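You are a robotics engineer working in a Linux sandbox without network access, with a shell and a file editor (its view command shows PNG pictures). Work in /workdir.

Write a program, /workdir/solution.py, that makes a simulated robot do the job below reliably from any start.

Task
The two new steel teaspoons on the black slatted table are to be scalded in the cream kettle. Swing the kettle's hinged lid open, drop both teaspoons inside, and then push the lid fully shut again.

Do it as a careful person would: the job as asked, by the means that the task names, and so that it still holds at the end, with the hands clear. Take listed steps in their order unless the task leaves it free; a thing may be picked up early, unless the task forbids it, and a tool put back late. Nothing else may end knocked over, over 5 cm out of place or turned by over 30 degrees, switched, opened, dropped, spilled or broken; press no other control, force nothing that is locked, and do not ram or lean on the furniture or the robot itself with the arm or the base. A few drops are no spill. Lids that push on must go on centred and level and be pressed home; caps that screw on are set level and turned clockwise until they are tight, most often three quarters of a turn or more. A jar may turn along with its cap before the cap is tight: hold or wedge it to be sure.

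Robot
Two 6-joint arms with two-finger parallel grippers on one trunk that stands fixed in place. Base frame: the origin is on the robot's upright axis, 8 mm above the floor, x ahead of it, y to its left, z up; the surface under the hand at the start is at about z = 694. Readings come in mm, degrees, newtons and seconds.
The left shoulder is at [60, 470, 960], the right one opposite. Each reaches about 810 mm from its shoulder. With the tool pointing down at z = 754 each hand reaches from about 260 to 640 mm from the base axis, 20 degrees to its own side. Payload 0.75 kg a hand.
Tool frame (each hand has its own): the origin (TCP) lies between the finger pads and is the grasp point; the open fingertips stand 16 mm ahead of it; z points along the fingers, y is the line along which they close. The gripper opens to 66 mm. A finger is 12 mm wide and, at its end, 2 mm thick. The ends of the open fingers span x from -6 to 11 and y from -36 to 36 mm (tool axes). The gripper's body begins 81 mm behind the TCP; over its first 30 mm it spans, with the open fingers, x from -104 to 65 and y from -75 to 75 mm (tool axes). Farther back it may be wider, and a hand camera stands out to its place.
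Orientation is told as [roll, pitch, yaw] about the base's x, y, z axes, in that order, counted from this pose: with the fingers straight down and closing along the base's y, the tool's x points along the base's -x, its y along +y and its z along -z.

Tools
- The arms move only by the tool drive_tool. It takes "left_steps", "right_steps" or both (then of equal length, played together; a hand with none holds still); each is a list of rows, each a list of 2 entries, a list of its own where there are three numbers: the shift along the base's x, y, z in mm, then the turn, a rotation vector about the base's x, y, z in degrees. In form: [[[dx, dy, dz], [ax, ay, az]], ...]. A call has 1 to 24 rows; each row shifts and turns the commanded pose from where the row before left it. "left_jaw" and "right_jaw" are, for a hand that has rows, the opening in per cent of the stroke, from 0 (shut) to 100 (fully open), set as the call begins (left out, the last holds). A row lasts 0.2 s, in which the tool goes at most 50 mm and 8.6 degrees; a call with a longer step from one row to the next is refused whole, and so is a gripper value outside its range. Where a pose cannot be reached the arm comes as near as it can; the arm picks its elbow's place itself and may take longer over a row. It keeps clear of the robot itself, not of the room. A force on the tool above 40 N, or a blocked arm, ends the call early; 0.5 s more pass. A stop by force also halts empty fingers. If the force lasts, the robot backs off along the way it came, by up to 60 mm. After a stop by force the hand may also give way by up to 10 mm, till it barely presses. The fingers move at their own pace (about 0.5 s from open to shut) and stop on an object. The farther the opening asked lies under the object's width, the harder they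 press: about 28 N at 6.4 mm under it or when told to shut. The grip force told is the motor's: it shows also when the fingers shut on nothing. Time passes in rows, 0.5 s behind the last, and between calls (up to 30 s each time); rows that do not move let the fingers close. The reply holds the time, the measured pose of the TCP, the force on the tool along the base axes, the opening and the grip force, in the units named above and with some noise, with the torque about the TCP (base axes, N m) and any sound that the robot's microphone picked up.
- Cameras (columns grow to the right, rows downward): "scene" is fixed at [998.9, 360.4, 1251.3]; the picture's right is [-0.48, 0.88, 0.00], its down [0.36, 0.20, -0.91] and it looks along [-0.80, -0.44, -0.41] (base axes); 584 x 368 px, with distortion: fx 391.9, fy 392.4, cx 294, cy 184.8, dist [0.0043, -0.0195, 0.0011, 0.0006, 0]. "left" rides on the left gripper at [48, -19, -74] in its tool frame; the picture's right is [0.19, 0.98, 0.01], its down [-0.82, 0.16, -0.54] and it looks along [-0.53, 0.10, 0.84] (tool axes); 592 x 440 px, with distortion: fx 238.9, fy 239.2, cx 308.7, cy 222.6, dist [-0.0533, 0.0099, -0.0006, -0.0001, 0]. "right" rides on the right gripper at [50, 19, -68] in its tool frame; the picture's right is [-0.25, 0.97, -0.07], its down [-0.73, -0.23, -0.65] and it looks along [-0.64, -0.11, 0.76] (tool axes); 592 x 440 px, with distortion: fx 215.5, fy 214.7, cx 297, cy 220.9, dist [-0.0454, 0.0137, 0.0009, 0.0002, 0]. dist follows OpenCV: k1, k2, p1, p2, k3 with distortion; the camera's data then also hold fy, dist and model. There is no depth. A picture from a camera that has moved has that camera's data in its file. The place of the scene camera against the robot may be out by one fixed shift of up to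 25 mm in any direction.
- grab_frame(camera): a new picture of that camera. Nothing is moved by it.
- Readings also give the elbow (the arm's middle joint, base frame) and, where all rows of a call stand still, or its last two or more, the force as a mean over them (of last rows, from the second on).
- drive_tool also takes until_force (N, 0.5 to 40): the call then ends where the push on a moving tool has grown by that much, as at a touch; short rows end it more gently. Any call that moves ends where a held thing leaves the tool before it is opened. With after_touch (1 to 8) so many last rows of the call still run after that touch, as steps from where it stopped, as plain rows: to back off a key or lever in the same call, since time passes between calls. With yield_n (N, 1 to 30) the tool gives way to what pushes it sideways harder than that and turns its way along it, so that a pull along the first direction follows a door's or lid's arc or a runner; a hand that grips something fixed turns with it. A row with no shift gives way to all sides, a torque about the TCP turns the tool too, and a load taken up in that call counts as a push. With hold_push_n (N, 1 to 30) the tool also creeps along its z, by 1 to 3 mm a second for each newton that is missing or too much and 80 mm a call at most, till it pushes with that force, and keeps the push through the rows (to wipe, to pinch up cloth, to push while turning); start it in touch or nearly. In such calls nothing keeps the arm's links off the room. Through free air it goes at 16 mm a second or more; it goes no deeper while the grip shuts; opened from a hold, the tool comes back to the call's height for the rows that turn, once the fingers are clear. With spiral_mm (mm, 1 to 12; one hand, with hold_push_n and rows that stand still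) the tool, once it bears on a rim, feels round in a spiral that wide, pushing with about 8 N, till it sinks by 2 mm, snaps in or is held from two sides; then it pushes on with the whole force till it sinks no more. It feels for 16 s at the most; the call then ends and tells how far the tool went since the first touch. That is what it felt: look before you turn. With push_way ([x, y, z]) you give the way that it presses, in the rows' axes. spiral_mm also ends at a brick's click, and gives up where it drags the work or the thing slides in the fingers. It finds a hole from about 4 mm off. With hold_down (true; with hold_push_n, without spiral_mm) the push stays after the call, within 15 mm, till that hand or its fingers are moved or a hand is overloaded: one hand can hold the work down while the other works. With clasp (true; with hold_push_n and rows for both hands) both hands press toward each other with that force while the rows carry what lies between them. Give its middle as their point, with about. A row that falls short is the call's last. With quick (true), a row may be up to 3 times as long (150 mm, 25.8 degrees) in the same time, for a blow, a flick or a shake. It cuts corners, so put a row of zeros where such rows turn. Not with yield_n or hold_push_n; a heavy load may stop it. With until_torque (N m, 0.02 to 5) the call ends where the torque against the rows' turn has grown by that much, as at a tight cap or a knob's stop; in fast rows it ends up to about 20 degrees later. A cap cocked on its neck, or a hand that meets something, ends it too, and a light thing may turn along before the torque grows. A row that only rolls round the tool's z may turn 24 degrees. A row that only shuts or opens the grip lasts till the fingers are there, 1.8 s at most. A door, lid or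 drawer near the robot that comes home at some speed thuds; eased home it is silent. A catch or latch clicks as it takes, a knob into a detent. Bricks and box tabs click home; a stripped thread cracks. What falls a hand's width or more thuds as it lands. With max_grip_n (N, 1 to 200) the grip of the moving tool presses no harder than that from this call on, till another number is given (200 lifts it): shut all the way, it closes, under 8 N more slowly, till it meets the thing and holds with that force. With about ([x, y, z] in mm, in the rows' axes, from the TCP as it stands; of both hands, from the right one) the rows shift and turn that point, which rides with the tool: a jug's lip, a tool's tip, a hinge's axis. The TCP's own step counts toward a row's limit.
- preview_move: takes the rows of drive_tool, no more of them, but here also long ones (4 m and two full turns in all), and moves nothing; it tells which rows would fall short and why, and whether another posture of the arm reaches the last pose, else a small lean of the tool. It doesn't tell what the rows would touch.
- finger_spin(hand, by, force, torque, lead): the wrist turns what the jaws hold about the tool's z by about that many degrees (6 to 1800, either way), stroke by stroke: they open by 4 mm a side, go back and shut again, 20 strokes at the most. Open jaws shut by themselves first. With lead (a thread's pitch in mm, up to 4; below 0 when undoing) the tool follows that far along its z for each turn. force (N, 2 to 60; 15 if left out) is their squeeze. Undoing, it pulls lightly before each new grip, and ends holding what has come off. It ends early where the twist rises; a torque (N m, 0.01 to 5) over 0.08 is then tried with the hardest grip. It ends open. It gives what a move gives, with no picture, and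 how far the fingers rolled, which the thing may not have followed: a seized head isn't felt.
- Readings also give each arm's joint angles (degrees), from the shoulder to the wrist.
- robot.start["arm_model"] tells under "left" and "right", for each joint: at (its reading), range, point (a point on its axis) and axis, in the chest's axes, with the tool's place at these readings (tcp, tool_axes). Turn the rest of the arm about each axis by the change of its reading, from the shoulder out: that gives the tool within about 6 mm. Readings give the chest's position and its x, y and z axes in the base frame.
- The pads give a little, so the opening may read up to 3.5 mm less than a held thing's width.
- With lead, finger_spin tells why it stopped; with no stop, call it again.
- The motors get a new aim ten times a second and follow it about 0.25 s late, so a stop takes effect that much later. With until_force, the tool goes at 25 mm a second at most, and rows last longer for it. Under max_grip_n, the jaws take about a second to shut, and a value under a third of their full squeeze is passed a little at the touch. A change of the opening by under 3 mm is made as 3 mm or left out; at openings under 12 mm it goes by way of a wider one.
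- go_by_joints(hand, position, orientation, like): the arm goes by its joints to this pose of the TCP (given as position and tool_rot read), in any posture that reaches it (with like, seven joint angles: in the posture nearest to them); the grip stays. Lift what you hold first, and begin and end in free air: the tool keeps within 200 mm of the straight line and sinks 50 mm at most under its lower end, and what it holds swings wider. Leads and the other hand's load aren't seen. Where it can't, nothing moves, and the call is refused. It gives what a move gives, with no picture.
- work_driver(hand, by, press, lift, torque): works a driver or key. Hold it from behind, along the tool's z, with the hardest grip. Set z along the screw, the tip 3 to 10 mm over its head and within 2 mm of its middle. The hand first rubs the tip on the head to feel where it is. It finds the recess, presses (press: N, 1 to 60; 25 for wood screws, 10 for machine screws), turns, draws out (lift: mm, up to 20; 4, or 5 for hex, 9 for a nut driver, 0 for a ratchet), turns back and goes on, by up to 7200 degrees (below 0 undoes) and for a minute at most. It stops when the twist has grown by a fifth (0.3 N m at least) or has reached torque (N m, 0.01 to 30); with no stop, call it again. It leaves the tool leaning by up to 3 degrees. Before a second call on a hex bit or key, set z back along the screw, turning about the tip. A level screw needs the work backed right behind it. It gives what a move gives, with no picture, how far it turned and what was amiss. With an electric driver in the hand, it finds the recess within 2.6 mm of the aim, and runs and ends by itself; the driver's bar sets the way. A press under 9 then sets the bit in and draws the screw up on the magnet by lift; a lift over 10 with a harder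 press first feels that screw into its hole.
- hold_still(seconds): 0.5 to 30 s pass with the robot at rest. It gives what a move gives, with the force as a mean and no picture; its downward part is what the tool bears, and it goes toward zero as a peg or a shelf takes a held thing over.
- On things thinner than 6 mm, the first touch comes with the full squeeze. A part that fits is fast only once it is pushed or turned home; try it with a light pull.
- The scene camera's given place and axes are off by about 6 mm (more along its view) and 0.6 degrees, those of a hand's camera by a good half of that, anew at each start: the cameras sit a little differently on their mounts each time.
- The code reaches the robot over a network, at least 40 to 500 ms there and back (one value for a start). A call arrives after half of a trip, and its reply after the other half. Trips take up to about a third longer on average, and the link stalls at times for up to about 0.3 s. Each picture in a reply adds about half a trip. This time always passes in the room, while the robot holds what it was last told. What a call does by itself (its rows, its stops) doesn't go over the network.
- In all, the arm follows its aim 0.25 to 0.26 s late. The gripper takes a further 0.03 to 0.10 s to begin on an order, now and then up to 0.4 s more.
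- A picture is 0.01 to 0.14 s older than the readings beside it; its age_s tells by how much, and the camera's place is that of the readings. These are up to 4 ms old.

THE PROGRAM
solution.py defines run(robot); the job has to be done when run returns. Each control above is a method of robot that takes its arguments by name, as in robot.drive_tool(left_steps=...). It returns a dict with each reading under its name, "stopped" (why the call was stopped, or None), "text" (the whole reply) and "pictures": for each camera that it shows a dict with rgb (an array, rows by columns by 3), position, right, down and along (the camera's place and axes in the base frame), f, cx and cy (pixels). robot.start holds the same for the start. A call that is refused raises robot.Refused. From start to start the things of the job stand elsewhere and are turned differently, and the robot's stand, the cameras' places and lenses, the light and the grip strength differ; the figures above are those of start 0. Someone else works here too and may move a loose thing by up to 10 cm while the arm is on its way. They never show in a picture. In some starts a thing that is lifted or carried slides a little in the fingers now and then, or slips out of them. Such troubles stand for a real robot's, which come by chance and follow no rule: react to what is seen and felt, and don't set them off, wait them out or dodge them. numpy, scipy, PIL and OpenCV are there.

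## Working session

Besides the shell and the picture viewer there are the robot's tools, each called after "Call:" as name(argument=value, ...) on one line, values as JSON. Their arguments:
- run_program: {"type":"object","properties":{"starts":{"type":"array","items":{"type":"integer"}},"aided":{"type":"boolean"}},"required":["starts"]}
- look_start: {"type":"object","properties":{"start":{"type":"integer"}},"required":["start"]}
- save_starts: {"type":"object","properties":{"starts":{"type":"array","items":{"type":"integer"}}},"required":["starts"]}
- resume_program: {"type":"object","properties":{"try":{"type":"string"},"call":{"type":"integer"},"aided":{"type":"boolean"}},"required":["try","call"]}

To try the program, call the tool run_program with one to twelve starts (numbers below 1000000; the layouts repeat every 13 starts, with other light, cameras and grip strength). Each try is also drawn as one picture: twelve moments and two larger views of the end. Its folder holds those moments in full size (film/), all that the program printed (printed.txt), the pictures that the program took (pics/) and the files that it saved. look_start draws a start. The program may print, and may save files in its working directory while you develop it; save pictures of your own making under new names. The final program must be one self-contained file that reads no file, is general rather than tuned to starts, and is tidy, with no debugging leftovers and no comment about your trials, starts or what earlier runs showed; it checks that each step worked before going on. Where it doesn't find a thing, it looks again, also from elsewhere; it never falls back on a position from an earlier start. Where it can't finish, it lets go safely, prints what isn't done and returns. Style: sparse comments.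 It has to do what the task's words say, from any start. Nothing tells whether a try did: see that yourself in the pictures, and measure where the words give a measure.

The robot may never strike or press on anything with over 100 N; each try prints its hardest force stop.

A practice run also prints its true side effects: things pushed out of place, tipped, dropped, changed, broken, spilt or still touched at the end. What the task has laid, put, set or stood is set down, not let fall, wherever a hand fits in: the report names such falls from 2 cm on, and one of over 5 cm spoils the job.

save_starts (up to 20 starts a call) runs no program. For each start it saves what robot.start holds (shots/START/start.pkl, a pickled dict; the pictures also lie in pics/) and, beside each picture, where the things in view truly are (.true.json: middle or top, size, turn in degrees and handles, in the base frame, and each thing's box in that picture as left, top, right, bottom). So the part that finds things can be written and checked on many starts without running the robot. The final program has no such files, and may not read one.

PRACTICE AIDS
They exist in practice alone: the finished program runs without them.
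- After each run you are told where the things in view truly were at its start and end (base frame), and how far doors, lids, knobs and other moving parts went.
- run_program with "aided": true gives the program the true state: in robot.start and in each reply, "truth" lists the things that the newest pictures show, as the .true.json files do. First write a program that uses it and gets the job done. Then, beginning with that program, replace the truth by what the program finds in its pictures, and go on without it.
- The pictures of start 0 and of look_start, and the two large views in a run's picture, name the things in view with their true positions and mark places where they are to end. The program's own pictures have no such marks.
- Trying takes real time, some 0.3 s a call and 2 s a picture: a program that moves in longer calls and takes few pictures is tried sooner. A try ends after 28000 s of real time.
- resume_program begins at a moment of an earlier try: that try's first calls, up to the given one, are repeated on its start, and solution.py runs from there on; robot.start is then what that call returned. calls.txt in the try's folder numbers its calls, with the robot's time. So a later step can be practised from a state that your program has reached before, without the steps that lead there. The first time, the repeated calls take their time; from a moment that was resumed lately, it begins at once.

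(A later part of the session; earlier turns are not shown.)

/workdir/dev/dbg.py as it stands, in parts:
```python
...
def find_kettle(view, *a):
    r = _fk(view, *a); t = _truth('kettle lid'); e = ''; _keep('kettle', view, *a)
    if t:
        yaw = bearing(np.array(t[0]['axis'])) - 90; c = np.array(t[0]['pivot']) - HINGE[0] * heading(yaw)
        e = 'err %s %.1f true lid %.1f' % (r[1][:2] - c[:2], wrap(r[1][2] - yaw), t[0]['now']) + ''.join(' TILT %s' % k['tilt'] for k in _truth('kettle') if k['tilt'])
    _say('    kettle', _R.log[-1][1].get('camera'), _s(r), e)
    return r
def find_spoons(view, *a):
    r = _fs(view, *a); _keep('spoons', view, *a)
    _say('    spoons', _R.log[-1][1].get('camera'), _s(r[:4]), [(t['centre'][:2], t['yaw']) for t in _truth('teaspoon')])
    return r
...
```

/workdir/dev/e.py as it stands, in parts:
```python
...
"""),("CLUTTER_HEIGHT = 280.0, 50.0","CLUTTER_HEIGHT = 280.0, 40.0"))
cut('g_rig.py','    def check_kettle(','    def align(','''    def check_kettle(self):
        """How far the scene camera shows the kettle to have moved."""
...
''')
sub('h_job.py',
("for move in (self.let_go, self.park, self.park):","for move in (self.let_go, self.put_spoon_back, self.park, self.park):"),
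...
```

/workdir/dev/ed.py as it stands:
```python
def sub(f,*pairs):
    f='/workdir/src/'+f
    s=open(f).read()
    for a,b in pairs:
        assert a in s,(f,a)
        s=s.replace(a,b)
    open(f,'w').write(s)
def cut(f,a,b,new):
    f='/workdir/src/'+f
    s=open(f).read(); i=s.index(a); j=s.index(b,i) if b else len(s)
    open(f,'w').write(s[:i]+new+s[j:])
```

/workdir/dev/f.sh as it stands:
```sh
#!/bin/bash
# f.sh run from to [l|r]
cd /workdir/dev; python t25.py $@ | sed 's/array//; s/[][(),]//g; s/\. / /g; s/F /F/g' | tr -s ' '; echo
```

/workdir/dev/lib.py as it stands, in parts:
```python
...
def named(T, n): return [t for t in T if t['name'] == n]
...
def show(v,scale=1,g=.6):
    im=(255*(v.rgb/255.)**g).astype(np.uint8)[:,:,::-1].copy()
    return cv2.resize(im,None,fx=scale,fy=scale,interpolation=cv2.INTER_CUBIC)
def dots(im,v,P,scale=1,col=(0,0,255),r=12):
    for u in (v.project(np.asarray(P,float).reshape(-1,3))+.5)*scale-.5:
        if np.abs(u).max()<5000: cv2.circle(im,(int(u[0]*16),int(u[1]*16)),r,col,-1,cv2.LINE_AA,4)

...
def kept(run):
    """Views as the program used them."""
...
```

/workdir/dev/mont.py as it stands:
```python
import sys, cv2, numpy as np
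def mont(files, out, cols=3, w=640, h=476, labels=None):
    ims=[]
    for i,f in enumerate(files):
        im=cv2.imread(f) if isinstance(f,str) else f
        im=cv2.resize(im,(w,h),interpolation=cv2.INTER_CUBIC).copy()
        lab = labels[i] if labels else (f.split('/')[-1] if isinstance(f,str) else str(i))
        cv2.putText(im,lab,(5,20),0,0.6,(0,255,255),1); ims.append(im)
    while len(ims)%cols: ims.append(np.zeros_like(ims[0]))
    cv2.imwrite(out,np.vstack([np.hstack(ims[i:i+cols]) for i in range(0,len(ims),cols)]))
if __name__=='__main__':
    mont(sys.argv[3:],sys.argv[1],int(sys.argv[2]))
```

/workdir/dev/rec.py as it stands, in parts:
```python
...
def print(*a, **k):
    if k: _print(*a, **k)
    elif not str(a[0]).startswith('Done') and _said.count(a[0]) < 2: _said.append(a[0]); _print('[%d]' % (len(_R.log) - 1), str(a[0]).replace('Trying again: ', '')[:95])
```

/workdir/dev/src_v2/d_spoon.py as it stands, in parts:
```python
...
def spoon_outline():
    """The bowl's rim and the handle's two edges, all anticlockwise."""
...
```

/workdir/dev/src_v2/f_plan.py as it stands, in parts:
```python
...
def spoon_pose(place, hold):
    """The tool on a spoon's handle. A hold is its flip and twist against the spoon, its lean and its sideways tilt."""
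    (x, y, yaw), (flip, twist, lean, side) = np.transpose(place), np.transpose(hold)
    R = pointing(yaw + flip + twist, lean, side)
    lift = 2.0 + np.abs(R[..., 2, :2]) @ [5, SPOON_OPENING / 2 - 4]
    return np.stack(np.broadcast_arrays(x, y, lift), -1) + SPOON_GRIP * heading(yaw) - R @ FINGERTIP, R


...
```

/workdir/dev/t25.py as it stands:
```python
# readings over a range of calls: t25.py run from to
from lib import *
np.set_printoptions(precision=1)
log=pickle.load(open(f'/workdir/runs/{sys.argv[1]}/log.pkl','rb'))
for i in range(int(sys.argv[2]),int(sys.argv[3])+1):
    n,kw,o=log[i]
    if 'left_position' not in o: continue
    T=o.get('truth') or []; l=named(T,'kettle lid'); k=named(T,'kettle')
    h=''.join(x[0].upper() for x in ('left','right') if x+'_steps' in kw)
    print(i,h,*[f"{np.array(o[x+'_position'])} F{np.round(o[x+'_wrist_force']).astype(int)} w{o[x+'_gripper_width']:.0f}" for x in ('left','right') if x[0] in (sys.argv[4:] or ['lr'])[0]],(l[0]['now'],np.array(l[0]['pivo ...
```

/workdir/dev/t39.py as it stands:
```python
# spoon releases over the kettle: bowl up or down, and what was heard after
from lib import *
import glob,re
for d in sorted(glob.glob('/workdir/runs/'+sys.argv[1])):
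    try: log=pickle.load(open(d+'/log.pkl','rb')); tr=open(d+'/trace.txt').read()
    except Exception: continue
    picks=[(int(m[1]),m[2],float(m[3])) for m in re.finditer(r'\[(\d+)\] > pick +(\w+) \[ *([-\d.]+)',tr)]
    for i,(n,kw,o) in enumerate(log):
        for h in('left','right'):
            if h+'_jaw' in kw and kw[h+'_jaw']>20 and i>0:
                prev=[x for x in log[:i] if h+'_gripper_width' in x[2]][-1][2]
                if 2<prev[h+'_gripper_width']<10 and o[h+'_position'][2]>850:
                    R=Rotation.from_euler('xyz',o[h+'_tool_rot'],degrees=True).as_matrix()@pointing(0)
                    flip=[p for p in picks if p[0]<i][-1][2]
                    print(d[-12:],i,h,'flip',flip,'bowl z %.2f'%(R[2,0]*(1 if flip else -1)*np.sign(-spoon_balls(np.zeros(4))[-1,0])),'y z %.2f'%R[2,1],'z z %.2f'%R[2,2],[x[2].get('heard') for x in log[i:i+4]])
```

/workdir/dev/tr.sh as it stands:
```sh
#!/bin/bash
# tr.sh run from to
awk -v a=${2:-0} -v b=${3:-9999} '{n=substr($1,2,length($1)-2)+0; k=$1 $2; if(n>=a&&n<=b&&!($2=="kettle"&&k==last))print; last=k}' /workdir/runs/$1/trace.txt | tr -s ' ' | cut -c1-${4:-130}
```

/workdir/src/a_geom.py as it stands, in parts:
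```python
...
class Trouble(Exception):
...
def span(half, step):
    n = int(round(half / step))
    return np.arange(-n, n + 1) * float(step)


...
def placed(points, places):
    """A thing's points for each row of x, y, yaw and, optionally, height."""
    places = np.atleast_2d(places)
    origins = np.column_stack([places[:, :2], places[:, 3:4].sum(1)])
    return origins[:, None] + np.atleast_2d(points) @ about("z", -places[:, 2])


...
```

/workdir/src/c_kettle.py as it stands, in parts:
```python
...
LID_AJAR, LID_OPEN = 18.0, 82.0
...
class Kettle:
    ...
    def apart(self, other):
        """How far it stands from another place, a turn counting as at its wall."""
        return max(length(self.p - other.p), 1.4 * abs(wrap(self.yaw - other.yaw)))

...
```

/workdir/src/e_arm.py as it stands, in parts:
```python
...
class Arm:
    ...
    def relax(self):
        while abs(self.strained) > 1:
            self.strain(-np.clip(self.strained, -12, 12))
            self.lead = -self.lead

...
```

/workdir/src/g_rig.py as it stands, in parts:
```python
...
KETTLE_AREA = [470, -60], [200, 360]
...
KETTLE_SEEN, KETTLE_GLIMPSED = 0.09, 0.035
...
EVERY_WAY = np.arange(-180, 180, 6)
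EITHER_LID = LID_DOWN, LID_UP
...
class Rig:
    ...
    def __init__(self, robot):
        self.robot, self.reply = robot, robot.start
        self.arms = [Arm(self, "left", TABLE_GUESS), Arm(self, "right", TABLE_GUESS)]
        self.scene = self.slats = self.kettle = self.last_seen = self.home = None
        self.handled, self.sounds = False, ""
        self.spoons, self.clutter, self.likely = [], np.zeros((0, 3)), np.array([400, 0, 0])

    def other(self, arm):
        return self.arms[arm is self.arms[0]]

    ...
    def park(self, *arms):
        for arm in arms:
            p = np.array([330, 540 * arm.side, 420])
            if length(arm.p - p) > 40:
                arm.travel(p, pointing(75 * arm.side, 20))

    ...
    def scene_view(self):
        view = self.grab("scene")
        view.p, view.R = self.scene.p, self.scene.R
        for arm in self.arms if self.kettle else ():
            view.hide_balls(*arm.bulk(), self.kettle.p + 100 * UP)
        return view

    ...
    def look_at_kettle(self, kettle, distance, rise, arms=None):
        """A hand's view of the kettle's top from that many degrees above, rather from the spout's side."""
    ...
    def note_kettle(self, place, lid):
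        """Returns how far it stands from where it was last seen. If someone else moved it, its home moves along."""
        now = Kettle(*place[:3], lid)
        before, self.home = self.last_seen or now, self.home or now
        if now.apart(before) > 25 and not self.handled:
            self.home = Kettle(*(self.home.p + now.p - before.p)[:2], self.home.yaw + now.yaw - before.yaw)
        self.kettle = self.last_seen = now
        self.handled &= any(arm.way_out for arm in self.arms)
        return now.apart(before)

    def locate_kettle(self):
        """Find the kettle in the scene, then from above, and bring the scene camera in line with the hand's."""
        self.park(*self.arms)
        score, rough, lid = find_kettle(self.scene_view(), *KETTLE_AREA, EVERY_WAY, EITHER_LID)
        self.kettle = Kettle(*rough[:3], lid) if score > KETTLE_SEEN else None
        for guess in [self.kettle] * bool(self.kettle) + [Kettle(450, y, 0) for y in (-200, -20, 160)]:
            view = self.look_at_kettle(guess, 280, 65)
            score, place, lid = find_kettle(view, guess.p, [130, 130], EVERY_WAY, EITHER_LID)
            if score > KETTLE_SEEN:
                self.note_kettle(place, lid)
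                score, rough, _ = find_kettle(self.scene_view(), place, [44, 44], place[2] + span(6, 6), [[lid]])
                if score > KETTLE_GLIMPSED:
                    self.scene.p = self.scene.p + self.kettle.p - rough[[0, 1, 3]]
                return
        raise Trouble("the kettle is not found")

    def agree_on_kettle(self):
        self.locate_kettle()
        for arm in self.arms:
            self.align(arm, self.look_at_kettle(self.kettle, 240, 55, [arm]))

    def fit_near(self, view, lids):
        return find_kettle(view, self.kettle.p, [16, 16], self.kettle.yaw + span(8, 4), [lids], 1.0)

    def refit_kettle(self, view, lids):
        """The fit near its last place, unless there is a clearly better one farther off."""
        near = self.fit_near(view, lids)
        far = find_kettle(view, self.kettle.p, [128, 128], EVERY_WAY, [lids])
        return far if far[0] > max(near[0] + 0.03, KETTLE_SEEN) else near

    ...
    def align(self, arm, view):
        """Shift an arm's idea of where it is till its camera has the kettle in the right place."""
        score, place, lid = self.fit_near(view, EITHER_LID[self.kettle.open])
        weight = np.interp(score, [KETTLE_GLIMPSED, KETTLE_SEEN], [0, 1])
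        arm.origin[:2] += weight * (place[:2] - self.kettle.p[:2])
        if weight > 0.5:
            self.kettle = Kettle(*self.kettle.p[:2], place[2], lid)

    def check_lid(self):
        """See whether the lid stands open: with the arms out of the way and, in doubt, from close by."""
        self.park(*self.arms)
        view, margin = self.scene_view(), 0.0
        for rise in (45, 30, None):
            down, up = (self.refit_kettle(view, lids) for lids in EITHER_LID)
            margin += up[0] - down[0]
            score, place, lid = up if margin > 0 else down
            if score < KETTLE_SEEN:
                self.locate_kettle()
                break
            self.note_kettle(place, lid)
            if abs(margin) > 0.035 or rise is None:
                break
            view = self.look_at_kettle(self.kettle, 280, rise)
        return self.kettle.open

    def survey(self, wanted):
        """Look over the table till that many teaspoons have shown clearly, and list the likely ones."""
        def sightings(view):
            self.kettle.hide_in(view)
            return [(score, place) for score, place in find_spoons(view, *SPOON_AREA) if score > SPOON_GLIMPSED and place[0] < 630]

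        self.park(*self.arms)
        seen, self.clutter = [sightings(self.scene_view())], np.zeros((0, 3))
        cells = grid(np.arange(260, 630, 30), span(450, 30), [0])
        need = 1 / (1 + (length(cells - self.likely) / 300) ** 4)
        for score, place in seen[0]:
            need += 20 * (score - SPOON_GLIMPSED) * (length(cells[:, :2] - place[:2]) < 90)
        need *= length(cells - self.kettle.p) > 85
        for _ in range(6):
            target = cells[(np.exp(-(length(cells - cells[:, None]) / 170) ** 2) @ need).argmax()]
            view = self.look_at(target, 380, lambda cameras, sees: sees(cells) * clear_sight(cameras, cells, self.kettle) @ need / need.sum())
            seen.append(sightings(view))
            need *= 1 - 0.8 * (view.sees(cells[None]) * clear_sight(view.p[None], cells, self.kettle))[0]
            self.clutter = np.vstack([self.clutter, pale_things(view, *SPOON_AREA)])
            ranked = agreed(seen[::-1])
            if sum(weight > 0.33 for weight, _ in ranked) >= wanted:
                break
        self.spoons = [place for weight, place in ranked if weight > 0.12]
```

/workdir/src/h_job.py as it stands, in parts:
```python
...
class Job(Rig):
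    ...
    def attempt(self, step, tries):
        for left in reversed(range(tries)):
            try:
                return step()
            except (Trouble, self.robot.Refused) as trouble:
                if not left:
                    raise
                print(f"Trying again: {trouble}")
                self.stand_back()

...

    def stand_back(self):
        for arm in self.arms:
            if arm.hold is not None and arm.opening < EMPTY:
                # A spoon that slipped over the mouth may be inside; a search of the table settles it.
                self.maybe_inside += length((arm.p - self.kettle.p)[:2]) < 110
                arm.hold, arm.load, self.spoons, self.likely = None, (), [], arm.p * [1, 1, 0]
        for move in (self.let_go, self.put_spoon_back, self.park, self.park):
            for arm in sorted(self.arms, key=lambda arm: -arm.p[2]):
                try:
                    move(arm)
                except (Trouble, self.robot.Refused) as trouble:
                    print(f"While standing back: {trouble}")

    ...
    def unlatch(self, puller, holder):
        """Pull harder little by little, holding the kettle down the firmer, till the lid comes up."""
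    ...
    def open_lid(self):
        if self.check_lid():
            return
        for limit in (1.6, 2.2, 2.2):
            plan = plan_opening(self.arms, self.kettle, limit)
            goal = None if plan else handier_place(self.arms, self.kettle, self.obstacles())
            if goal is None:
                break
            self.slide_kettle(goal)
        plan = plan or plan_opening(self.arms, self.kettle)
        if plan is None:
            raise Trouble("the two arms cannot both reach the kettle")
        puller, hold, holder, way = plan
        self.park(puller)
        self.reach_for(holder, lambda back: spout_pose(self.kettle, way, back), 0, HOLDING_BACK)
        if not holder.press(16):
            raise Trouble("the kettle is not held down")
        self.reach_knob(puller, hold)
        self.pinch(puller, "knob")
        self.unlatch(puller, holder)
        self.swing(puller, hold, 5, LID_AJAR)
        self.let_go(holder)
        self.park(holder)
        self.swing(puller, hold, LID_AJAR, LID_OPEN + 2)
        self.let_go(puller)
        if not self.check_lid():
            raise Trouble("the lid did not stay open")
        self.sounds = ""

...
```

```bash
cd /workdir/dev && python - <<'EOF'
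import pickle
for r,i in (('020_start20',140),('019_start15',83)):
    log=pickle.load(open(f'/workdir/runs/{r}/log.pkl','rb'))
    print(log[i][2]['stopped'])
EOF
./f.sh 019_start15 52 86 l; grep -h "settle.*w 2[78]" ../runs/020_*/trace.txt | tr -s ' '
```

```text
stopped in row 1 (left hand): the force on the tool passed its limit at 40 N (the readings are from after the stop); the commanded pose is now the measured one
stopped in row 2 (left hand): the force on the tool passed its limit at 40 N (the readings are from after the stop); the commanded pose is now the measured one
52 L 377.3 -184.9 910.3 F-2 7 -1 w0 -0.0 512 -239 894 0 
53 L 376 -185.9 909.7 F-7 17 3 w0 -0.0 512 -239 894 0 
54 L 377 -184.6 909.5 F-5 12 4 w0 -0.0 512 -239 894 0 
55 L 377.4 -184 905.7 F0 -7 6 w0 -0.0 512 -239 894 0 
56 L 377.3 -184 905.8 F0 3 9 w0 -0.0 512 -239 894 0 
57 L 377.2 -183.9 905.8 F-1 2 13 w0 -0.0 512 -240 894 0 
58 L 377.2 -184.2 905.8 F-3 8 18 w0 -0.0 512 -240 894 0 
59 R 377.3 -184.1 905.7 F-6 12 18 w0 -0.0 512 -240 894 0 
60 R 377.3 -184.1 905.7 F-6 14 18 w0 -0.0 512 -240 894 0 
63 R 377.3 -184.1 905.7 F-6 12 19 w0 -0.0 512 -240 894 0 
66 R 377.3 -184.1 905.7 F-5 13 18 w0 -0.0 512 -240 894 0 
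67 R 377.3 -184.1 905.7 F-6 14 19 w0 -0.0 512 -240 894 0 
68 R 377.3 -184.1 905.7 F-5 12 18 w0 -0.0 512 -240 894 0 
69 R 377.4 -184.1 905.7 F-5 12 19 w0 0.0 512 -240 894 0 
70 R 377.3 -184.1 905.8 F-5 12 18 w0 0.0 512 -240 894 0 
71 R 377.3 -184.2 905.8 F-6 13 19 w0 0.0 512 -240 894 0 
72 R 377.3 -184.2 905.8 F-6 13 19 w0 0.1 512 -240 894 0 
73 R 377.3 -184.2 905.8 F-5 14 18 w0 0.1 512 -240 894 0 
74 R 377.3 -184.2 905.8 F-6 14 18 w0 0.1 512 -240 894 0 
75 R 377.3 -184.2 905.8 F-6 14 18 w0 0.1 512 -240 894 0 
76 R 377.4 -184.2 905.9 F-6 11 19 w0 0.2 512 -240 894 0 
77 L 377.3 -184.4 905.9 F0 0 21 w0 0.2 512 -240 894 0 
78 R 377.4 -184.4 905.9 F-1 -1 21 w0 0.2 512 -240 894 0 
79 L 377.5 -184.5 906 F-9 27 26 w0 0.3 512 -240 894 0 
80 R 377.6 -184.5 906 F-9 25 25 w0 0.5 512 -240 894 0 
81 R 377.5 -184.5 905.9 F-10 25 28 w0 15.8 512 -240 894 0 
82 R 377.5 -184.5 905.9 F-10 25 27 w0 16.6 512 -240 894 0 
83 R 378.7 -184.3 906.4 F0 1 1 w0 18.2 512 -240 894 0 stopped in row 2 le
84 R 378.7 -184.3 906.5 F0 1 0 w0 2.9 511 -240 894 0 
85 R 378.7 -184.3 906.5 F0 1 1 w0 2.9 511 -240 894 0 
86 L 378.8 -187.9 925 F1 -3 -7 w0 2.9 511 -240 894 0 

[116] settle left off [-0.2 -0.5 -0.9] F [-11.7 14.8 3.9] w 27.7
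[117] settle left off [ 0.3 -0. -0.8] F [-9.7 12.7 7.4] w 27.7
[140] settle left off [-0.4 -0.6 0.7] F [-7.5 4.4 7.4] w 27.9
[141] settle left off [ 0.3 -1.1 0.1] F [-10.6 6. 6.2] w 27.9
[148] settle left off [1.3 0.1 0.6] F [-11.9 9. 7.2] w 28.0
[149] settle left off [ 0.8 -0. 1.5] F [-12.4 8. 6.1] w 28.0
[173] settle left off [-0.7 1.2 -0.7] F [-8.6 10.8 5.8] w 28.0
[176] settle left off [ 0.7 0.4 -0.7] F [-8.6 10.2 4.7] w 28.0
[94] settle left off [ 1.8 -0.3 0.7] F [-11. 11.9 5.5] w 27.9
[95] settle left off [ 1. -0. -0.7] F [-10.7 10.9 6. ] w 27.9
[126] settle right off [-0.4 -0.5 -1.8] F [4.1 2.9 1.7] w 27.9
[128] settle right off [-0. 0.7 0.1] F [-14.9 -16.9 7.4] w 27.9
[95] settle left off [1.2 1. 0.6] F [-7.8 10.5 5.6] w 28.1
[100] settle left off [ 0.6 -1.9 2.7] F [-2.7 0. 19.2] w 27.4
[111] settle left off [-1. -1.4 0.7] F [-1.5 0.6 5.3] w 28.1
[112] settle left off [0.3 0.4 0.6] F [-10.4 6.7 7. ] w 28.1
[137] settle left off [-1.3 -1. -0.8] F [-6.4 9.9 5.8] w 28.1
[138] settle left off [ 0.4 -1. 0.8] F [-4.7 7.6 5.4] w 28.1
[153] settle left off [ 1.1 -0.4 -0.1] F [-7.1 9.5 6.5] w 28.1
[154] settle left off [-0. -1.4 1.4] F [-6.5 9.8 6.8] w 28.1
```

```bash
cd /workdir/dev && cp -r ../src src_v3 && python - <<'EOF'
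from ed import *
cut('g_rig.py','    def locate_kettle(self):','    def fit_near(','''    def locate_kettle(self):
        """Find the kettle afresh: in the scene, then from above, where spout and handle are easy to tell apart."""
        self.park(*self.arms)
        score, place, lid = find_kettle(self.scene_view(), *KETTLE_AREA, EVERY_WAY, EITHER_LID)
        guesses = [Kettle(*place[:3], lid)] + [Kettle(450, y, 0) for y in (-200, -20, 160)]
        self.kettle = guesses[0] if score > KETTLE_SEEN else self.kettle
        for guess in guesses:
            view = self.look_at_kettle(guess, 280, 65)
            score, place, lid = find_kettle(view, guess.p, [130, 130], EVERY_WAY, EITHER_LID)
            if score > KETTLE_SEEN:
                self.kettle, self.unsure = Kettle(*place[:3], lid), False
                return
        raise Trouble("the kettle is not found")

    def agree_on_kettle(self):
        """Bring the three cameras in line with each other."""
        self.locate_kettle()
        score, place, _ = find_kettle(self.scene_view(), self.kettle.p, [44, 44], self.kettle.yaw + span(6, 6), [[self.kettle.lid]])
        if score > KETTLE_GLIMPSED:
            self.scene.p = self.scene.p + self.kettle.p - place[[0, 1, 3]]
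        self.home = self.last_seen = self.kettle
        for arm in self.arms:
            self.align(arm, self.look_at_kettle(self.kettle, 240, 55, [arm]))

''')
sub('g_rig.py',
 ('[128, 128], EVERY_WAY, [lids])','[128, 128], self.kettle.yaw + span(42, 6), [lids])'),
 ('self.handled, self.sounds = False, ""','self.handled, self.unsure, self.sounds = False, False, ""'))
cut('g_rig.py','    def check_lid(self):','    def survey(','''    def check_lid(self):
        """See whether the lid stands open: with the arms out of the way and, in doubt, from close by."""
        if self.unsure:
            self.locate_kettle()
        self.park(*self.arms)
        margin, seen = 0.0, False
        for rise in (None, 45, 30):
            view = self.look_at_kettle(self.kettle, 280, rise) if rise else self.scene_view()
            down, up = (self.refit_kettle(view, lids) for lids in EITHER_LID)
            margin += up[0] - down[0]
            score, place, lid = up if margin > 0 else down
            if score > KETTLE_SEEN:
                seen = True
                self.note_kettle(place, lid)
                if abs(margin) > 0.035:
                    break
        if not seen:
            raise Trouble("the kettle is not where it was")
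        return self.kettle.open

''')
sub('h_job.py',
 ('''    def stand_back(self):
        for arm''','''    def stand_back(self):
        self.unsure = True
        for arm'''),
 ('''        self.unlatch(puller, holder)
''','''        self.unlatch(puller, holder)
        holder.relax()
'''),
 ('LID_AJAR, LID_OPEN + 2','LID_AJAR, LID_OPEN + 1'))
sub('f_plan.py',('lift = 2.0 +','lift = 3.0 +'))
EOF
grep -n "stand_back" ../src/*.py
```

```text
../src/h_job.py:25:                self.stand_back()
../src/h_job.py:35:    def stand_back(self):
../src/h_job.py:309:        job.stand_back()
```

```bash
cd /workdir/dev && python - <<'EOF'
from ed import *
sub('h_job.py',('''        self.unsure = True
        for arm''','''        for arm'''),
 ('''            except (Trouble, self.robot.Refused) as trouble:
                if not left:''','''            except (Trouble, self.robot.Refused) as trouble:
                self.unsure = True
                if not left:'''))
sub('g_rig.py',('''        now = Kettle(*place[:3], lid)
        before, self.home = self.last_seen or now, self.home or now
''','''        now, before = Kettle(*place[:3], lid), self.last_seen
'''))
EOF
./mk.sh dev/dbg.py
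```

```text
(no output)
```

Call:
run_program(starts=[17,26,27,28,29,31,32,33,34,35,36,37], aided=true)

```text
start 17: the program ran to its end; ended at 557 s after 249 calls; force stops 0; side effects: none; picture: runs/021_start17/film.png
truly, at the start (base frame, mm): kettle lid middle [496.0, -257.0, 895.0], turned to -0.0 degrees (shut 0.0, open 82.0); teaspoon middle [365.0, 91.0, 703.0], turned -18.0 degrees; kettle middle [493.0, -229.0, 794.0], turned 97.0 degrees; teaspoon middle [452.0, 241.0, 703.0], turned 119.0 degrees; kettle switch middle [586.0, -193.0, 718.0], turned to -0.0 degrees (shut 0.0, open 14.0)
truly, at the end (base frame, mm): kettle lid middle [488.0, -259.0, 895.0], turned to -0.0 degrees (shut 0.0, open 82.0); teaspoon middle [493.0, -263.0, 718.0], turned 16.0 degrees; kettle middle [487.0, -231.0, 794.0], turned 94.0 degrees; paper cup middle [391.0, -663.0, 752.0], turned -108.0 degrees
truly, parts that move: kettle lid turns from 0 (shut) to 82 (open) degrees: -0 at the start, -0 to 82 on the way, -0 at the end; kettle switch turns from 0 (shut) to 14 (open) degrees: -0 at the start, -0 to -0 on the way, 0 at the end
[156] the fingers missed the teaspoon

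start 26: the program ran to its end; ended at 505 s after 242 calls; force stops 0; side effects: none; picture: runs/021_start26/film.png
truly, at the start (base frame, mm): kettle lid middle [456.0, -113.0, 906.0], turned to -0.0 degrees (shut 0.0, open 82.0); teaspoon middle [457.0, 121.0, 714.0], turned 3.0 degrees; kettle middle [441.0, -90.0, 805.0], turned 123.0 degrees; teaspoon middle [329.0, 269.0, 714.0], turned 35.0 degrees; paper cup middle [473.0, -597.0, 763.0], turned -87.0 degrees; kettle switch middle [509.0, -17.0, 729.0], turned to -0.0 degrees (shut 0.0, open 14.0)
truly, at the end (base frame, mm): kettle lid middle [451.0, -114.0, 906.0], turned to -0.0 degrees (shut 0.0, open 82.0); kettle middle [438.0, -90.0, 805.0], turned 120.0 degrees; paper cup middle [473.0, -597.0, 763.0], turned -87.0 degrees
truly, parts that move: kettle lid turns from 0 (shut) to 82 (open) degrees: -0 at the start, -0 to 82 on the way, -0 at the end; kettle switch turns from 0 (shut) to 14 (open) degrees: -0 at the start, -0 to -0 on the way, 0 at the end
[117] the fingers missed the teaspoon

start 27: the program ran to its end; ended at 404 s after 199 calls; force stops 0; side effects: none; picture: runs/021_start27/film.png
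truly, at the start (base frame, mm): kettle lid middle [367.0, -168.0, 893.0], turned to -0.0 degrees (shut 0.0, open 82.0); teaspoon middle [359.0, 71.0, 702.0], turned -68.0 degrees; kettle middle [391.0, -154.0, 793.0], turned 32.0 degrees; teaspoon middle [365.0, 280.0, 702.0], turned -1.0 degrees; kettle switch middle [462.0, -223.0, 717.0], turned to -0.0 degrees (shut 0.0, open 14.0)
truly, at the end (base frame, mm): kettle lid middle [359.0, -163.0, 893.0], turned to -0.0 degrees (shut 0.0, open 82.0); kettle middle [384.0, -150.0, 793.0], turned 29.0 degrees; paper cup middle [494.0, -580.0, 751.0], turned -51.0 degrees
truly, parts that move: kettle lid turns from 0 (shut) to 82 (open) degrees: -0 at the start, -0 to 82 on the way, -0 at the end; kettle switch turns from 0 (shut) to 14 (open) degrees: -0 at the start, -0 to -0 on the way, 0 at the end

start 28: the program ran to its end; ended at 508 s after 237 calls; force stops 0; side effects: none; picture: runs/021_start28/film.png
truly, at the start (base frame, mm): kettle lid middle [501.0, -285.0, 902.0], turned to -0.0 degrees (shut 0.0, open 82.0); teaspoon middle [417.0, -25.0, 711.0], turned 49.0 degrees; kettle middle [509.0, -258.0, 802.0], turned 75.0 degrees; teaspoon middle [414.0, 162.0, 711.0], turned -50.0 degrees
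truly, at the end (base frame, mm): kettle lid middle [499.0, -287.0, 902.0], turned to -0.0 degrees (shut 0.0, open 82.0); kettle middle [507.0, -261.0, 802.0], turned 73.0 degrees; teaspoon middle [496.0, -289.0, 725.0], turned 32.0 degrees; paper cup middle [408.0, -734.0, 760.0], turned -71.0 degrees
truly, parts that move: kettle lid turns from 0 (shut) to 82 (open) degrees: -0 at the start, -0 to 82 on the way, -0 at the end; kettle switch turns from 0 (shut) to 14 (open) degrees: -0 at the start, -0 to -0 on the way, 0 at the end
[125] stopped in row 11 (right hand): the held thing left the tool

start 29: the program ran to its end; ended at 387 s after 189 calls; force stops 0; side effects: none; picture: runs/021_start29/film.png
truly, at the start (base frame, mm): kettle lid middle [485.0, -35.0, 897.0], turned to -0.0 degrees (shut 0.0, open 82.0); teaspoon middle [382.0, 188.0, 706.0], turned -56.0 degrees; kettle middle [478.0, -62.0, 797.0], turned -104.0 degrees; teaspoon middle [306.0, 234.0, 706.0], turned -86.0 degrees; paper cup middle [571.0, -572.0, 755.0], turned -92.0 degrees
truly, at the end (base frame, mm): kettle lid middle [484.0, -36.0, 897.0], turned to -0.0 degrees (shut 0.0, open 82.0); kettle middle [478.0, -63.0, 797.0], turned -102.0 degrees; teaspoon middle [481.0, -63.0, 776.0], turned 127.0 degrees
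truly, parts that move: kettle lid turns from 0 (shut) to 82 (open) degrees: -0 at the start, -0 to 82 on the way, -0 at the end; kettle switch turns from 0 (shut) to 14 (open) degrees: -0 at the start, -0 to -0 on the way, 0 at the end
[100] stopped in row 6 (left hand): the held thing left the tool

start 31: the program ran to its end; ended at 349 s after 165 calls; force stops 0; side effects: none; picture: runs/021_start31/film.png
truly, at the start (base frame, mm): kettle lid middle [488.0, -12.0, 905.0], turned to -0.0 degrees (shut 0.0, open 82.0); teaspoon middle [318.0, 114.0, 714.0], turned -79.0 degrees; kettle middle [488.0, -40.0, 805.0], turned -90.0 degrees; teaspoon middle [382.0, 246.0, 714.0], turned -74.0 degrees; kettle switch middle [391.0, -64.0, 729.0], turned to -0.0 degrees (shut 0.0, open 14.0)
truly, at the end (base frame, mm): kettle lid middle [492.0, 2.0, 905.0], turned to -0.0 degrees (shut 0.0, open 82.0); kettle middle [489.0, -26.0, 805.0], turned -94.0 degrees; teaspoon middle [509.0, 4.0, 736.0], turned 82.0 degrees; paper cup middle [488.0, -570.0, 763.0], turned -87.0 degrees
truly, parts that move: kettle lid turns from 0 (shut) to 82 (open) degrees: -0 at the start, -0 to 82 on the way, -0 at the end; kettle switch turns from 0 (shut) to 14 (open) degrees: -0 at the start, -0 to -0 on the way, 0 at the end

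start 32: the program ran to its end; ended at 414 s after 184 calls; force stops 0; side effects: none; picture: runs/021_start32/film.png
truly, at the start (base frame, mm): kettle lid middle [437.0, -203.0, 905.0], turned to -0.0 degrees (shut 0.0, open 82.0); teaspoon middle [435.0, -49.0, 714.0], turned -26.0 degrees; kettle middle [465.0, -210.0, 804.0], turned -13.0 degrees; teaspoon middle [437.0, 118.0, 714.0], turned -42.0 degrees; kettle switch middle [465.0, -310.0, 729.0], turned to -0.0 degrees (shut 0.0, open 14.0)
truly, at the end (base frame, mm): kettle lid middle [441.0, -199.0, 905.0], turned to -0.0 degrees (shut 0.0, open 82.0); kettle middle [467.0, -207.0, 804.0], turned -15.0 degrees; teaspoon middle [433.0, -200.0, 728.0], turned -62.0 degrees
truly, parts that move: kettle lid turns from 0 (shut) to 82 (open) degrees: -0 at the start, -0 to 82 on the way, -0 at the end; kettle switch turns from 0 (shut) to 14 (open) degrees: -0 at the start, -0 to -0 on the way, 0 at the end

start 33: the program ran to its end; ended at 411 s after 184 calls; force stops 0; side effects: none; picture: runs/021_start33/film.png
truly, at the start (base frame, mm): kettle lid middle [401.0, -64.0, 899.0], turned to -0.0 degrees (shut 0.0, open 82.0); teaspoon middle [297.0, 100.0, 708.0], turned -11.0 degrees; kettle middle [375.0, -54.0, 799.0], turned 160.0 degrees; teaspoon middle [419.0, 200.0, 708.0], turned -106.0 degrees; kettle switch middle [385.0, 45.0, 723.0], turned to -0.0 degrees (shut 0.0, open 14.0)
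truly, at the end (base frame, mm): kettle lid middle [407.0, -59.0, 899.0], turned to -0.0 degrees (shut 0.0, open 82.0); kettle middle [380.0, -53.0, 799.0], turned 169.0 degrees; teaspoon middle [407.0, -80.0, 773.0], turned 60.0 degrees; paper cup middle [379.0, -671.0, 757.0], turned -67.0 degrees
truly, parts that move: kettle lid turns from 0 (shut) to 82 (open) degrees: -0 at the start, -0 to 82 on the way, -0 at the end; kettle switch turns from 0 (shut) to 14 (open) degrees: -0 at the start, -0 to -0 on the way, 0 at the end
[122] the fingers missed the teaspoon

start 34: the program ran to its end; ended at 373 s after 176 calls; force stops 0; side effects: none; picture: runs/021_start34/film.png
truly, at the start (base frame, mm): kettle lid middle [544.0, -94.0, 899.0], turned to -0.0 degrees (shut 0.0, open 82.0); teaspoon middle [391.0, 62.0, 708.0], turned -35.0 degrees; kettle middle [530.0, -118.0, 798.0], turned -118.0 degrees; teaspoon middle [431.0, 274.0, 708.0], turned 73.0 degrees; kettle switch middle [434.0, -94.0, 722.0], turned to -0.0 degrees (shut 0.0, open 14.0)
truly, at the end (base frame, mm): kettle lid middle [544.0, -93.0, 899.0], turned to -0.0 degrees (shut 0.0, open 82.0); teaspoon middle [525.0, -97.0, 722.0], turned 109.0 degrees; kettle middle [536.0, -120.0, 798.0], turned -104.0 degrees; paper cup middle [490.0, -551.0, 757.0], turned -88.0 degrees
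truly, parts that move: kettle lid turns from 0 (shut) to 82 (open) degrees: -0 at the start, -0 to 82 on the way, -0 at the end; kettle switch turns from 0 (shut) to 14 (open) degrees: -0 at the start, -0 to -0 on the way, 0 at the end

start 35: the program ran to its end; ended at 628 s after 253 calls; force stops 1, the hardest at 40 N; side effects: none; picture: runs/021_start35/film.png
truly, at the start (base frame, mm): kettle lid middle [354.0, -170.0, 898.0], turned to -0.0 degrees (shut 0.0, open 82.0); teaspoon middle [399.0, 3.0, 706.0], turned 18.0 degrees; kettle middle [380.0, -179.0, 797.0], turned -18.0 degrees; teaspoon middle [376.0, 108.0, 706.0], turned -37.0 degrees; kettle switch middle [374.0, -278.0, 721.0], turned to -0.0 degrees (shut 0.0, open 14.0)
truly, at the end (base frame, mm): kettle lid middle [351.0, -174.0, 898.0], turned to -0.0 degrees (shut 0.0, open 82.0); teaspoon middle [332.0, -162.0, 721.0], turned 52.0 degrees; kettle middle [378.0, -182.0, 797.0], turned -15.0 degrees; paper cup middle [408.0, -679.0, 756.0], turned -45.0 degrees
truly, parts that move: kettle lid turns from 0 (shut) to 82 (open) degrees: -0 at the start, -0 to 82 on the way, -0 at the end; kettle switch turns from 0 (shut) to 14 (open) degrees: -0 at the start, -0 to -0 on the way, 0 at the end
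[141] a teaspoon is not found
[157] a teaspoon is not found
[179] stopped in row 1 (right hand): the force on the tool passed its limit at 40 N (the readings are

start 36: the program ran to its end; ended at 507 s after 218 calls; force stops 0; side effects: none; picture: runs/021_start36/film.png
truly, at the start (base frame, mm): kettle lid middle [450.0, -201.0, 891.0], turned to -0.0 degrees (shut 0.0, open 82.0); teaspoon middle [370.0, 98.0, 700.0], turned 104.0 degrees; kettle middle [454.0, -174.0, 790.0], turned 82.0 degrees; teaspoon middle [421.0, 276.0, 700.0], turned -101.0 degrees; kettle switch middle [553.0, -163.0, 714.0], turned to -0.0 degrees (shut 0.0, open 14.0)
truly, at the end (base frame, mm): kettle lid middle [447.0, -206.0, 891.0], turned to -0.0 degrees (shut 0.0, open 82.0); teaspoon middle [438.0, -194.0, 715.0], turned 33.0 degrees; kettle middle [451.0, -178.0, 790.0], turned 82.0 degrees; paper cup middle [471.0, -645.0, 749.0], turned -94.0 degrees
truly, parts that move: kettle lid turns from 0 (shut) to 82 (open) degrees: -0 at the start, -0 to 82 on the way, -0 at the end; kettle switch turns from 0 (shut) to 14 (open) degrees: -0 at the start, -0 to -0 on the way, 0 at the end

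start 37: the program ran to its end; ended at 444 s after 217 calls; force stops 0; side effects: none; picture: runs/021_start37/film.png
truly, at the start (base frame, mm): kettle lid middle [418.0, -246.0, 898.0], turned to -0.0 degrees (shut 0.0, open 82.0); teaspoon middle [388.0, 4.0, 706.0], turned 156.0 degrees; kettle middle [390.0, -247.0, 797.0], turned -176.0 degrees; teaspoon middle [508.0, 23.0, 706.0], turned -98.0 degrees
truly, at the end (base frame, mm): kettle lid middle [413.0, -240.0, 898.0], turned to -0.0 degrees (shut 0.0, open 82.0); kettle middle [385.0, -242.0, 797.0], turned -174.0 degrees; teaspoon middle [422.0, -212.0, 776.0], turned -87.0 degrees; paper cup middle [464.0, -686.0, 755.0], turned -74.0 degrees
truly, parts that move: kettle lid turns from 0 (shut) to 82 (open) degrees: -0 at the start, -0 to 82 on the way, -0 at the end; kettle switch turns from 0 (shut) to 14 (open) degrees: -0 at the start, -0 to -0 on the way, 0 at the end
```

```bash
cd /workdir/dev && cat > t51.py <<'EOF'
# truth of the teaspoons whenever it changes
from lib import *
run=sys.argv[1]; a,b=int(sys.argv[2]),int(sys.argv[3])
log=pickle.load(open(f'/workdir/runs/{run}/log.pkl','rb')); last=None
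for i,(n,kw,o) in enumerate(log):
    t=[(tuple(int(x) for x in t['centre']),int(t['yaw'])) for t in named(o.get('truth') or [],'teaspoon')]
    if a<=i<=b and t!=last: print(i,n[:5],kw.get('camera',''),t)
    last=t
EOF
for r in "021_start17 146 162" "021_start26 108 122" "021_start33 113 127"; do echo == $r; python t51.py $r; ./tr.sh $r 110 | grep -E "pick|settle"; done; python t39.py '021_*' | head -40
```

```text
== 021_start17 146 162
152 drive  [((362, 181, 703), -26), ((466, -214, 718), -67)]
153 drive  [((361, 185, 703), -27), ((466, -214, 718), -67)]
[150] > pick left [180. 0. 0. 0.] [365. 93.8 -18.5]
[154] settle left off [-1.1 -1.6 -0.9] F [-9.8 12.2 5.3] w 27.7
[155] settle left off [0.5 0.6 0.9] F [-10.2 11.8 7.2] w 27.7
== 021_start26 108 122
114 drive  [((457, 121, 714), 3), ((328, 203, 714), 33)]
[112] > pick left [180. 0. 0. 0.] [330.3 260.4 33. ]
[115] settle left off [-0.4 1.7 -0.4] F [ 0.1 -0.3 6.2] w 28.1
[116] settle left off [ 1.5 -0.2 0.4] F [-7.2 7.7 6.9] w 28.1
== 021_start33 113 127
114 grab_ left [((419, 200, 708), -106)]
116 drive  [((414, 258, 708), -106)]
118 drive  [((418, 258, 708), -106)]
119 drive  [((420, 257, 709), -106)]
120 drive  [((419, 258, 709), -107)]
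121 drive  [((418, 259, 709), -107)]
122 drive  [((428, 257, 710), -108)]
123 drive  [((417, 261, 709), -110)]
124 drive  [((412, 264, 708), -112)]
[114] > pick left [180. 0. 0. 0.] [ 417.3 202.6 -106.8]
[117] settle left off [-0.6 0.6 0. ] F [-7.3 4.9 6.6] w 27.6
[121] settle left off [ 0.8 -0. 1.2] F [ 8.6 -8.7 9.6] w 27.0
/021_start17 142 left flip 180.0 bowl z 0.95 y z 0.26 z z -0.16 ['thud', None, None, None]
/021_start17 188 left flip 0.0 bowl z 0.95 y z -0.26 z z -0.15 ['thud', None, None, None]
/021_start26 151 left flip 0.0 bowl z -0.98 y z 0.03 z z -0.18 ['thud', None, None, None]
/021_start26 188 left flip 0.0 bowl z -1.00 y z 0.03 z z -0.01 ['thud', None, None, None]
/021_start27 120 left flip 0.0 bowl z 0.99 y z 0.01 z z -0.15 ['thud', None, None, None]
/021_start27 144 left flip 180.0 bowl z -1.00 y z 0.02 z z 0.02 ['thud', None, None, None]
/021_start28 155 left flip 0.0 bowl z 0.98 y z 0.03 z z -0.18 ['thud', None, None, None]
/021_start28 179 right flip 0.0 bowl z -0.98 y z 0.04 z z -0.18 ['thud', None, None, None]
/021_start29 133 left flip 0.0 bowl z -0.99 y z 0.05 z z -0.15 ['thud', None, None, None]
/021_start29 156 left flip 0.0 bowl z -0.99 y z 0.05 z z -0.15 ['thud', None, None, None]
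/021_start31 111 left flip 0.0 bowl z -1.00 y z 0.03 z z -0.01 ['thud', None, None, None]
/021_start31 134 left flip 0.0 bowl z -1.00 y z 0.03 z z -0.01 ['thud', None, None, None]
/021_start32 117 right flip 0.0 bowl z -0.98 y z -0.00 z z -0.21 ['thud', None, None, None]
/021_start33 107 left flip 0.0 bowl z 0.98 y z 0.02 z z -0.18 ['thud', None, None, None]
/021_start33 152 left flip 180.0 bowl z -1.00 y z 0.02 z z -0.01 ['thud', None, None, None]
/021_start34 124 left flip 0.0 bowl z -1.00 y z -0.04 z z -0.03 ['thud', None, None, None]
/021_start34 151 left flip 0.0 bowl z -0.98 y z -0.05 z z -0.21 ['thud', None, None, None]
/021_start35 125 left flip 0.0 bowl z -0.98 y z 0.05 z z -0.19 ['thud', None, None, None]
/021_start36 140 left flip 0.0 bowl z 0.98 y z 0.06 z z -0.17 ['thud', None, None, None]
/021_start36 168 left flip 0.0 bowl z 0.98 y z 0.06 z z -0.17 ['thud', None, None, None]
/021_start37 132 left flip 0.0 bowl z 0.99 y z -0.02 z z -0.15 ['thud', None, None, None]
```

```bash
cd /workdir/dev && python t51.py 021_start35 0 200; ./tr.sh 021_start35 105 200 150 | grep -vE "learn|kettle"
```

```text
0 start  [((399, 3, 706), 18), ((376, 108, 706), -37)]
114 drive  [((399, 3, 706), 18), ((375, 107, 706), -36)]
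115 drive  [((399, 3, 706), 18), ((374, 110, 779), -36)]
116 drive  [((399, 3, 706), 18), ((384, -90, 1014), -159)]
117 drive  [((399, 3, 706), 18), ((352, -177, 988), 141)]
119 drive  [((399, 3, 706), 18), ((349, -172, 970), 141)]
120 drive  [((399, 3, 706), 18), ((349, -171, 984), 144)]
121 drive  [((399, 3, 706), 18), ((349, -170, 991), 147)]
122 drive  [((399, 3, 706), 18), ((347, -167, 943), 150)]
123 drive  [((399, 3, 706), 18), ((349, -166, 925), 144)]
124 drive  [((399, 3, 706), 18), ((349, -171, 929), 147)]
125 drive  [((399, 3, 706), 18), ((367, -184, 774), 144)]
141 grab_ right [((399, 3, 706), 18)]
147 grab_ right [((399, 3, 706), 18), ((367, -184, 774), 144)]
157 grab_ right [((399, 3, 706), 18)]
163 grab_ right [((399, 3, 706), 18), ((367, -184, 774), 144)]
173 grab_ right [((399, 3, 706), 18)]
179 drive  [((401, 4, 706), 16)]
188 grab_ right [((401, 4, 706), 16), ((367, -184, 774), 144)]
198 grab_ right [((401, 4, 706), 16)]
[108] spoons left ((1.08 [372.1 101.8 -36.5]) (0.64 [490. 8.9 176.5]) (0.56 [ 541.1 102.3 -185. ]) (0.48 [ 430.4 106.6 -179. ])) [([399.0, 3.0], 18.0)
[108] > pick left [0. 0. 0. 0.] [372.1 101.8 -36.5]
[111] settle left off [1.3 0.3 0.2] F [-8.2 10.5 5.7] w 28.1
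[113] settle left off [-0.3 -0.5 -0.4] F [ 2.6 -1.4 4.2] w 28.1
[115] > deliver left
[121] settle left off [ 0.4 -0.4 1.1] F [ 6.8 -22.3 -5.5] w 5.5
[124] settle left off [ 0.1 -0.7 -0.8] F [-4.1 18.8 4.8] w 5.5
[126] > open_lid 
[132] spoons left ((0.63 [488.2 9.6 176.2]) (0.56 [552.9 101.2 174.5]) (0.56 [ 442.1 106.5 -178. ]) (0.45 [396.1 112.7 155.2])) [([399.0, 3.0], 18.0),
[134] spoons scene ((0.75 [405.9 0.7 24.8]) (0.50 [ 395.2 -15.3 -173.8]) (0.32 [ 341.2 -320.6 81.8]) (0.31 [ 487. 362. -178.2])) [([399.0, 3.0], 18.0)
[136] spoons left ((0.96 [393.8 -0.8 18. ]) (0.44 [451.8 104.1 -11.8]) (0.44 [585.1 96.6 -4.5]) (0.41 [711.2 142.4 168.5])) [([399.0, 3.0], 18.0), ([3
[136] survey ([393.8 -0.8 18. ])
[141] spoons right ((0.65 [ 396.9 0.8 -164. ]) (0.47 [434.5 -58. -13.2]) (0.37 [396.3 10. -10.5]) (0.36 [ 440.8 -7.7 -179.5])) [([399.0, 3.0], 18.0)]
[141] > stand_back 
[144] > open_lid 
[150] spoons scene ((0.74 [406.6 1.6 24.8]) (0.51 [ 394.4 -15.1 -173.5]) (0.34 [ 341.7 -320.8 81.8]) (0.32 [ 254.2 -397.9 77.2])) [([399.0, 3.0], 18.0
[152] spoons left ((0.98 [394.1 -0.3 17.5]) (0.46 [ 438.3 -61.5 -179.8]) (0.44 [556.1 101.1 3.5]) (0.39 [ 705. 211.5 -178.5])) [([399.0, 3.0], 18.0), 
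[152] survey ([394.1 -0.3 17.5])
[157] spoons right ((0.65 [ 397.2 1. -164. ]) (0.50 [411. 6.8 28.5]) (0.42 [437.9 -57.9 -12.2]) (0.39 [432.4 0.1 172.5])) [([399.0, 3.0], 18.0)]
[157] > stand_back 
[160] > open_lid 
[166] spoons scene ((0.75 [406.2 0.9 25.2]) (0.46 [ 395.2 -14.8 -174. ]) (0.44 [ 296.1 -277.6 -4.5]) (0.30 [ 253.7 -397.1 77.5])) [([399.0, 3.0], 18.0
[168] spoons left ((1.01 [393.8 0.2 17.8]) (0.49 [ 563.8 205.5 -180.2]) (0.47 [430.4 -57.9 -14.2]) (0.45 [597.8 98.1 -1. ])) [([399.0, 3.0], 18.0), ([
[168] survey ([393.8 0.2 17.8])
[173] spoons right ((0.63 [381.4 -5.7 15.5]) (0.44 [428.5 -58.5 -14.5]) (0.39 [ 441. 47.6 -178. ]) (0.36 [ 388.8 0.5 -144.2])) [([399.0, 3.0], 18.0)]
[173] > pick right [180. 0. -15. 0.] [381.4 -5.7 15.5]
[177] settle right off [0.6 0.5 1. ] F [-6. -8.7 6.5] w 27.9
[178] settle right off [-0. -0.3 0.8] F [ -5. -11.7 6.9] w 27.9
[179] > stand_back 
[184] > open_lid 
[191] spoons scene ((0.73 [407. 1.2 22.8]) (0.45 [ 293.1 -278.1 -3.5]) (0.41 [ 389.8 -13.8 -174.5]) (0.31 [ 489. 361.7 -179.2])) [([401.0, 4.0], 16.0)
[193] spoons left ((1.01 [395.3 2.5 15. ]) (0.51 [454.3 104.9 -11.8]) (0.47 [601.8 152.1 4.5]) (0.44 [553.8 101.6 3.8])) [([401.0, 4.0], 16.0), ([367.
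[193] survey ([395.3 2.5 15. ])
[198] spoons right ((0.63 [383.7 -1.3 14.8]) (0.45 [345.3 -4. -10.2]) (0.45 [429. -57.4 -13. ]) (0.40 [418. 50.4 -26.5])) [([401.0, 4.0], 16.0)]
[198] > pick right [180. 10. -15. 0.] [383.7 -1.3 14.8]
```

```bash
cd /workdir/dev && cat t39.py; python t51.py 021_start35 198 260; cat > t52.py <<'EOF'
from lib import *
run=sys.argv[1]; ims=[]
V={v.i:v for v in kept(run) if v.kind=='spoons'}
for i in map(int,sys.argv[2].split(',')):
    v=V[i]; im=show(v,2); im[cv2.resize(v.clear,None,fx=2,fy=2)<.5]//=2
    f=find_spoons(v,*v.args)
    if len(sys.argv)>3: dots(im,v,placed(np.vstack(spoon_outline()),f[0][1])[0],2,r=20)
    ims.append(cv2.resize(im,None,fx=.75,fy=.75))
cv2.imwrite('m1.png',np.hstack(ims))
EOF
python t52.py 021_start35 141,173 1
```

```text
# spoon releases over the kettle: bowl up or down, and what was heard after
from lib import *
import glob,re
for d in sorted(glob.glob('/workdir/runs/'+sys.argv[1])):
    try: log=pickle.load(open(d+'/log.pkl','rb')); tr=open(d+'/trace.txt').read()
    except Exception: continue
    picks=[(int(m[1]),m[2],float(m[3])) for m in re.finditer(r'\[(\d+)\] > pick +(\w+) \[ *([-\d.]+)',tr)]
    for i,(n,kw,o) in enumerate(log):
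        for h in('left','right'):
            if h+'_jaw' in kw and kw[h+'_jaw']>20 and i>0:
                prev=[x for x in log[:i] if h+'_gripper_width' in x[2]][-1][2]
                if 2<prev[h+'_gripper_width']<10 and o[h+'_position'][2]>850:
                    R=Rotation.from_euler('xyz',o[h+'_tool_rot'],degrees=True).as_matrix()@pointing(0)
                    flip=[p for p in picks if p[0]<i][-1][2]
                    print(d[-12:],i,h,'flip',flip,'bowl z %.2f'%(R[2,0]*(1 if flip else -1)*np.sign(-spoon_balls(np.zeros(4))[-1,0])),'y z %.2f'%R[2,1],'z z %.2f'%R[2,2],[x[2].get('heard') for x in log[i:i+4]])
198 grab_ right [((401, 4, 706), 16)]
205 drive  [((401, 8, 710), 15)]
206 drive  [((401, 5, 778), 14)]
207 drive  [((390, -60, 1193), -29)]
208 drive  [((323, -180, 1040), -154)]
209 drive  [((352, -148, 990), 68)]
211 drive  [((350, -157, 969), 58)]
212 drive  [((351, -155, 970), 55)]
213 drive  [((351, -156, 914), 55)]
214 drive  [((332, -161, 721), 52)]
231 drive  [((332, -161, 722), 52)]
232 drive  [((333, -161, 721), 52)]
234 drive  [((333, -161, 722), 52)]
235 drive  [((332, -162, 721), 52)]
248 grab_ right [((332, -162, 721), 52), ((367, -187, 774), 142)]
```

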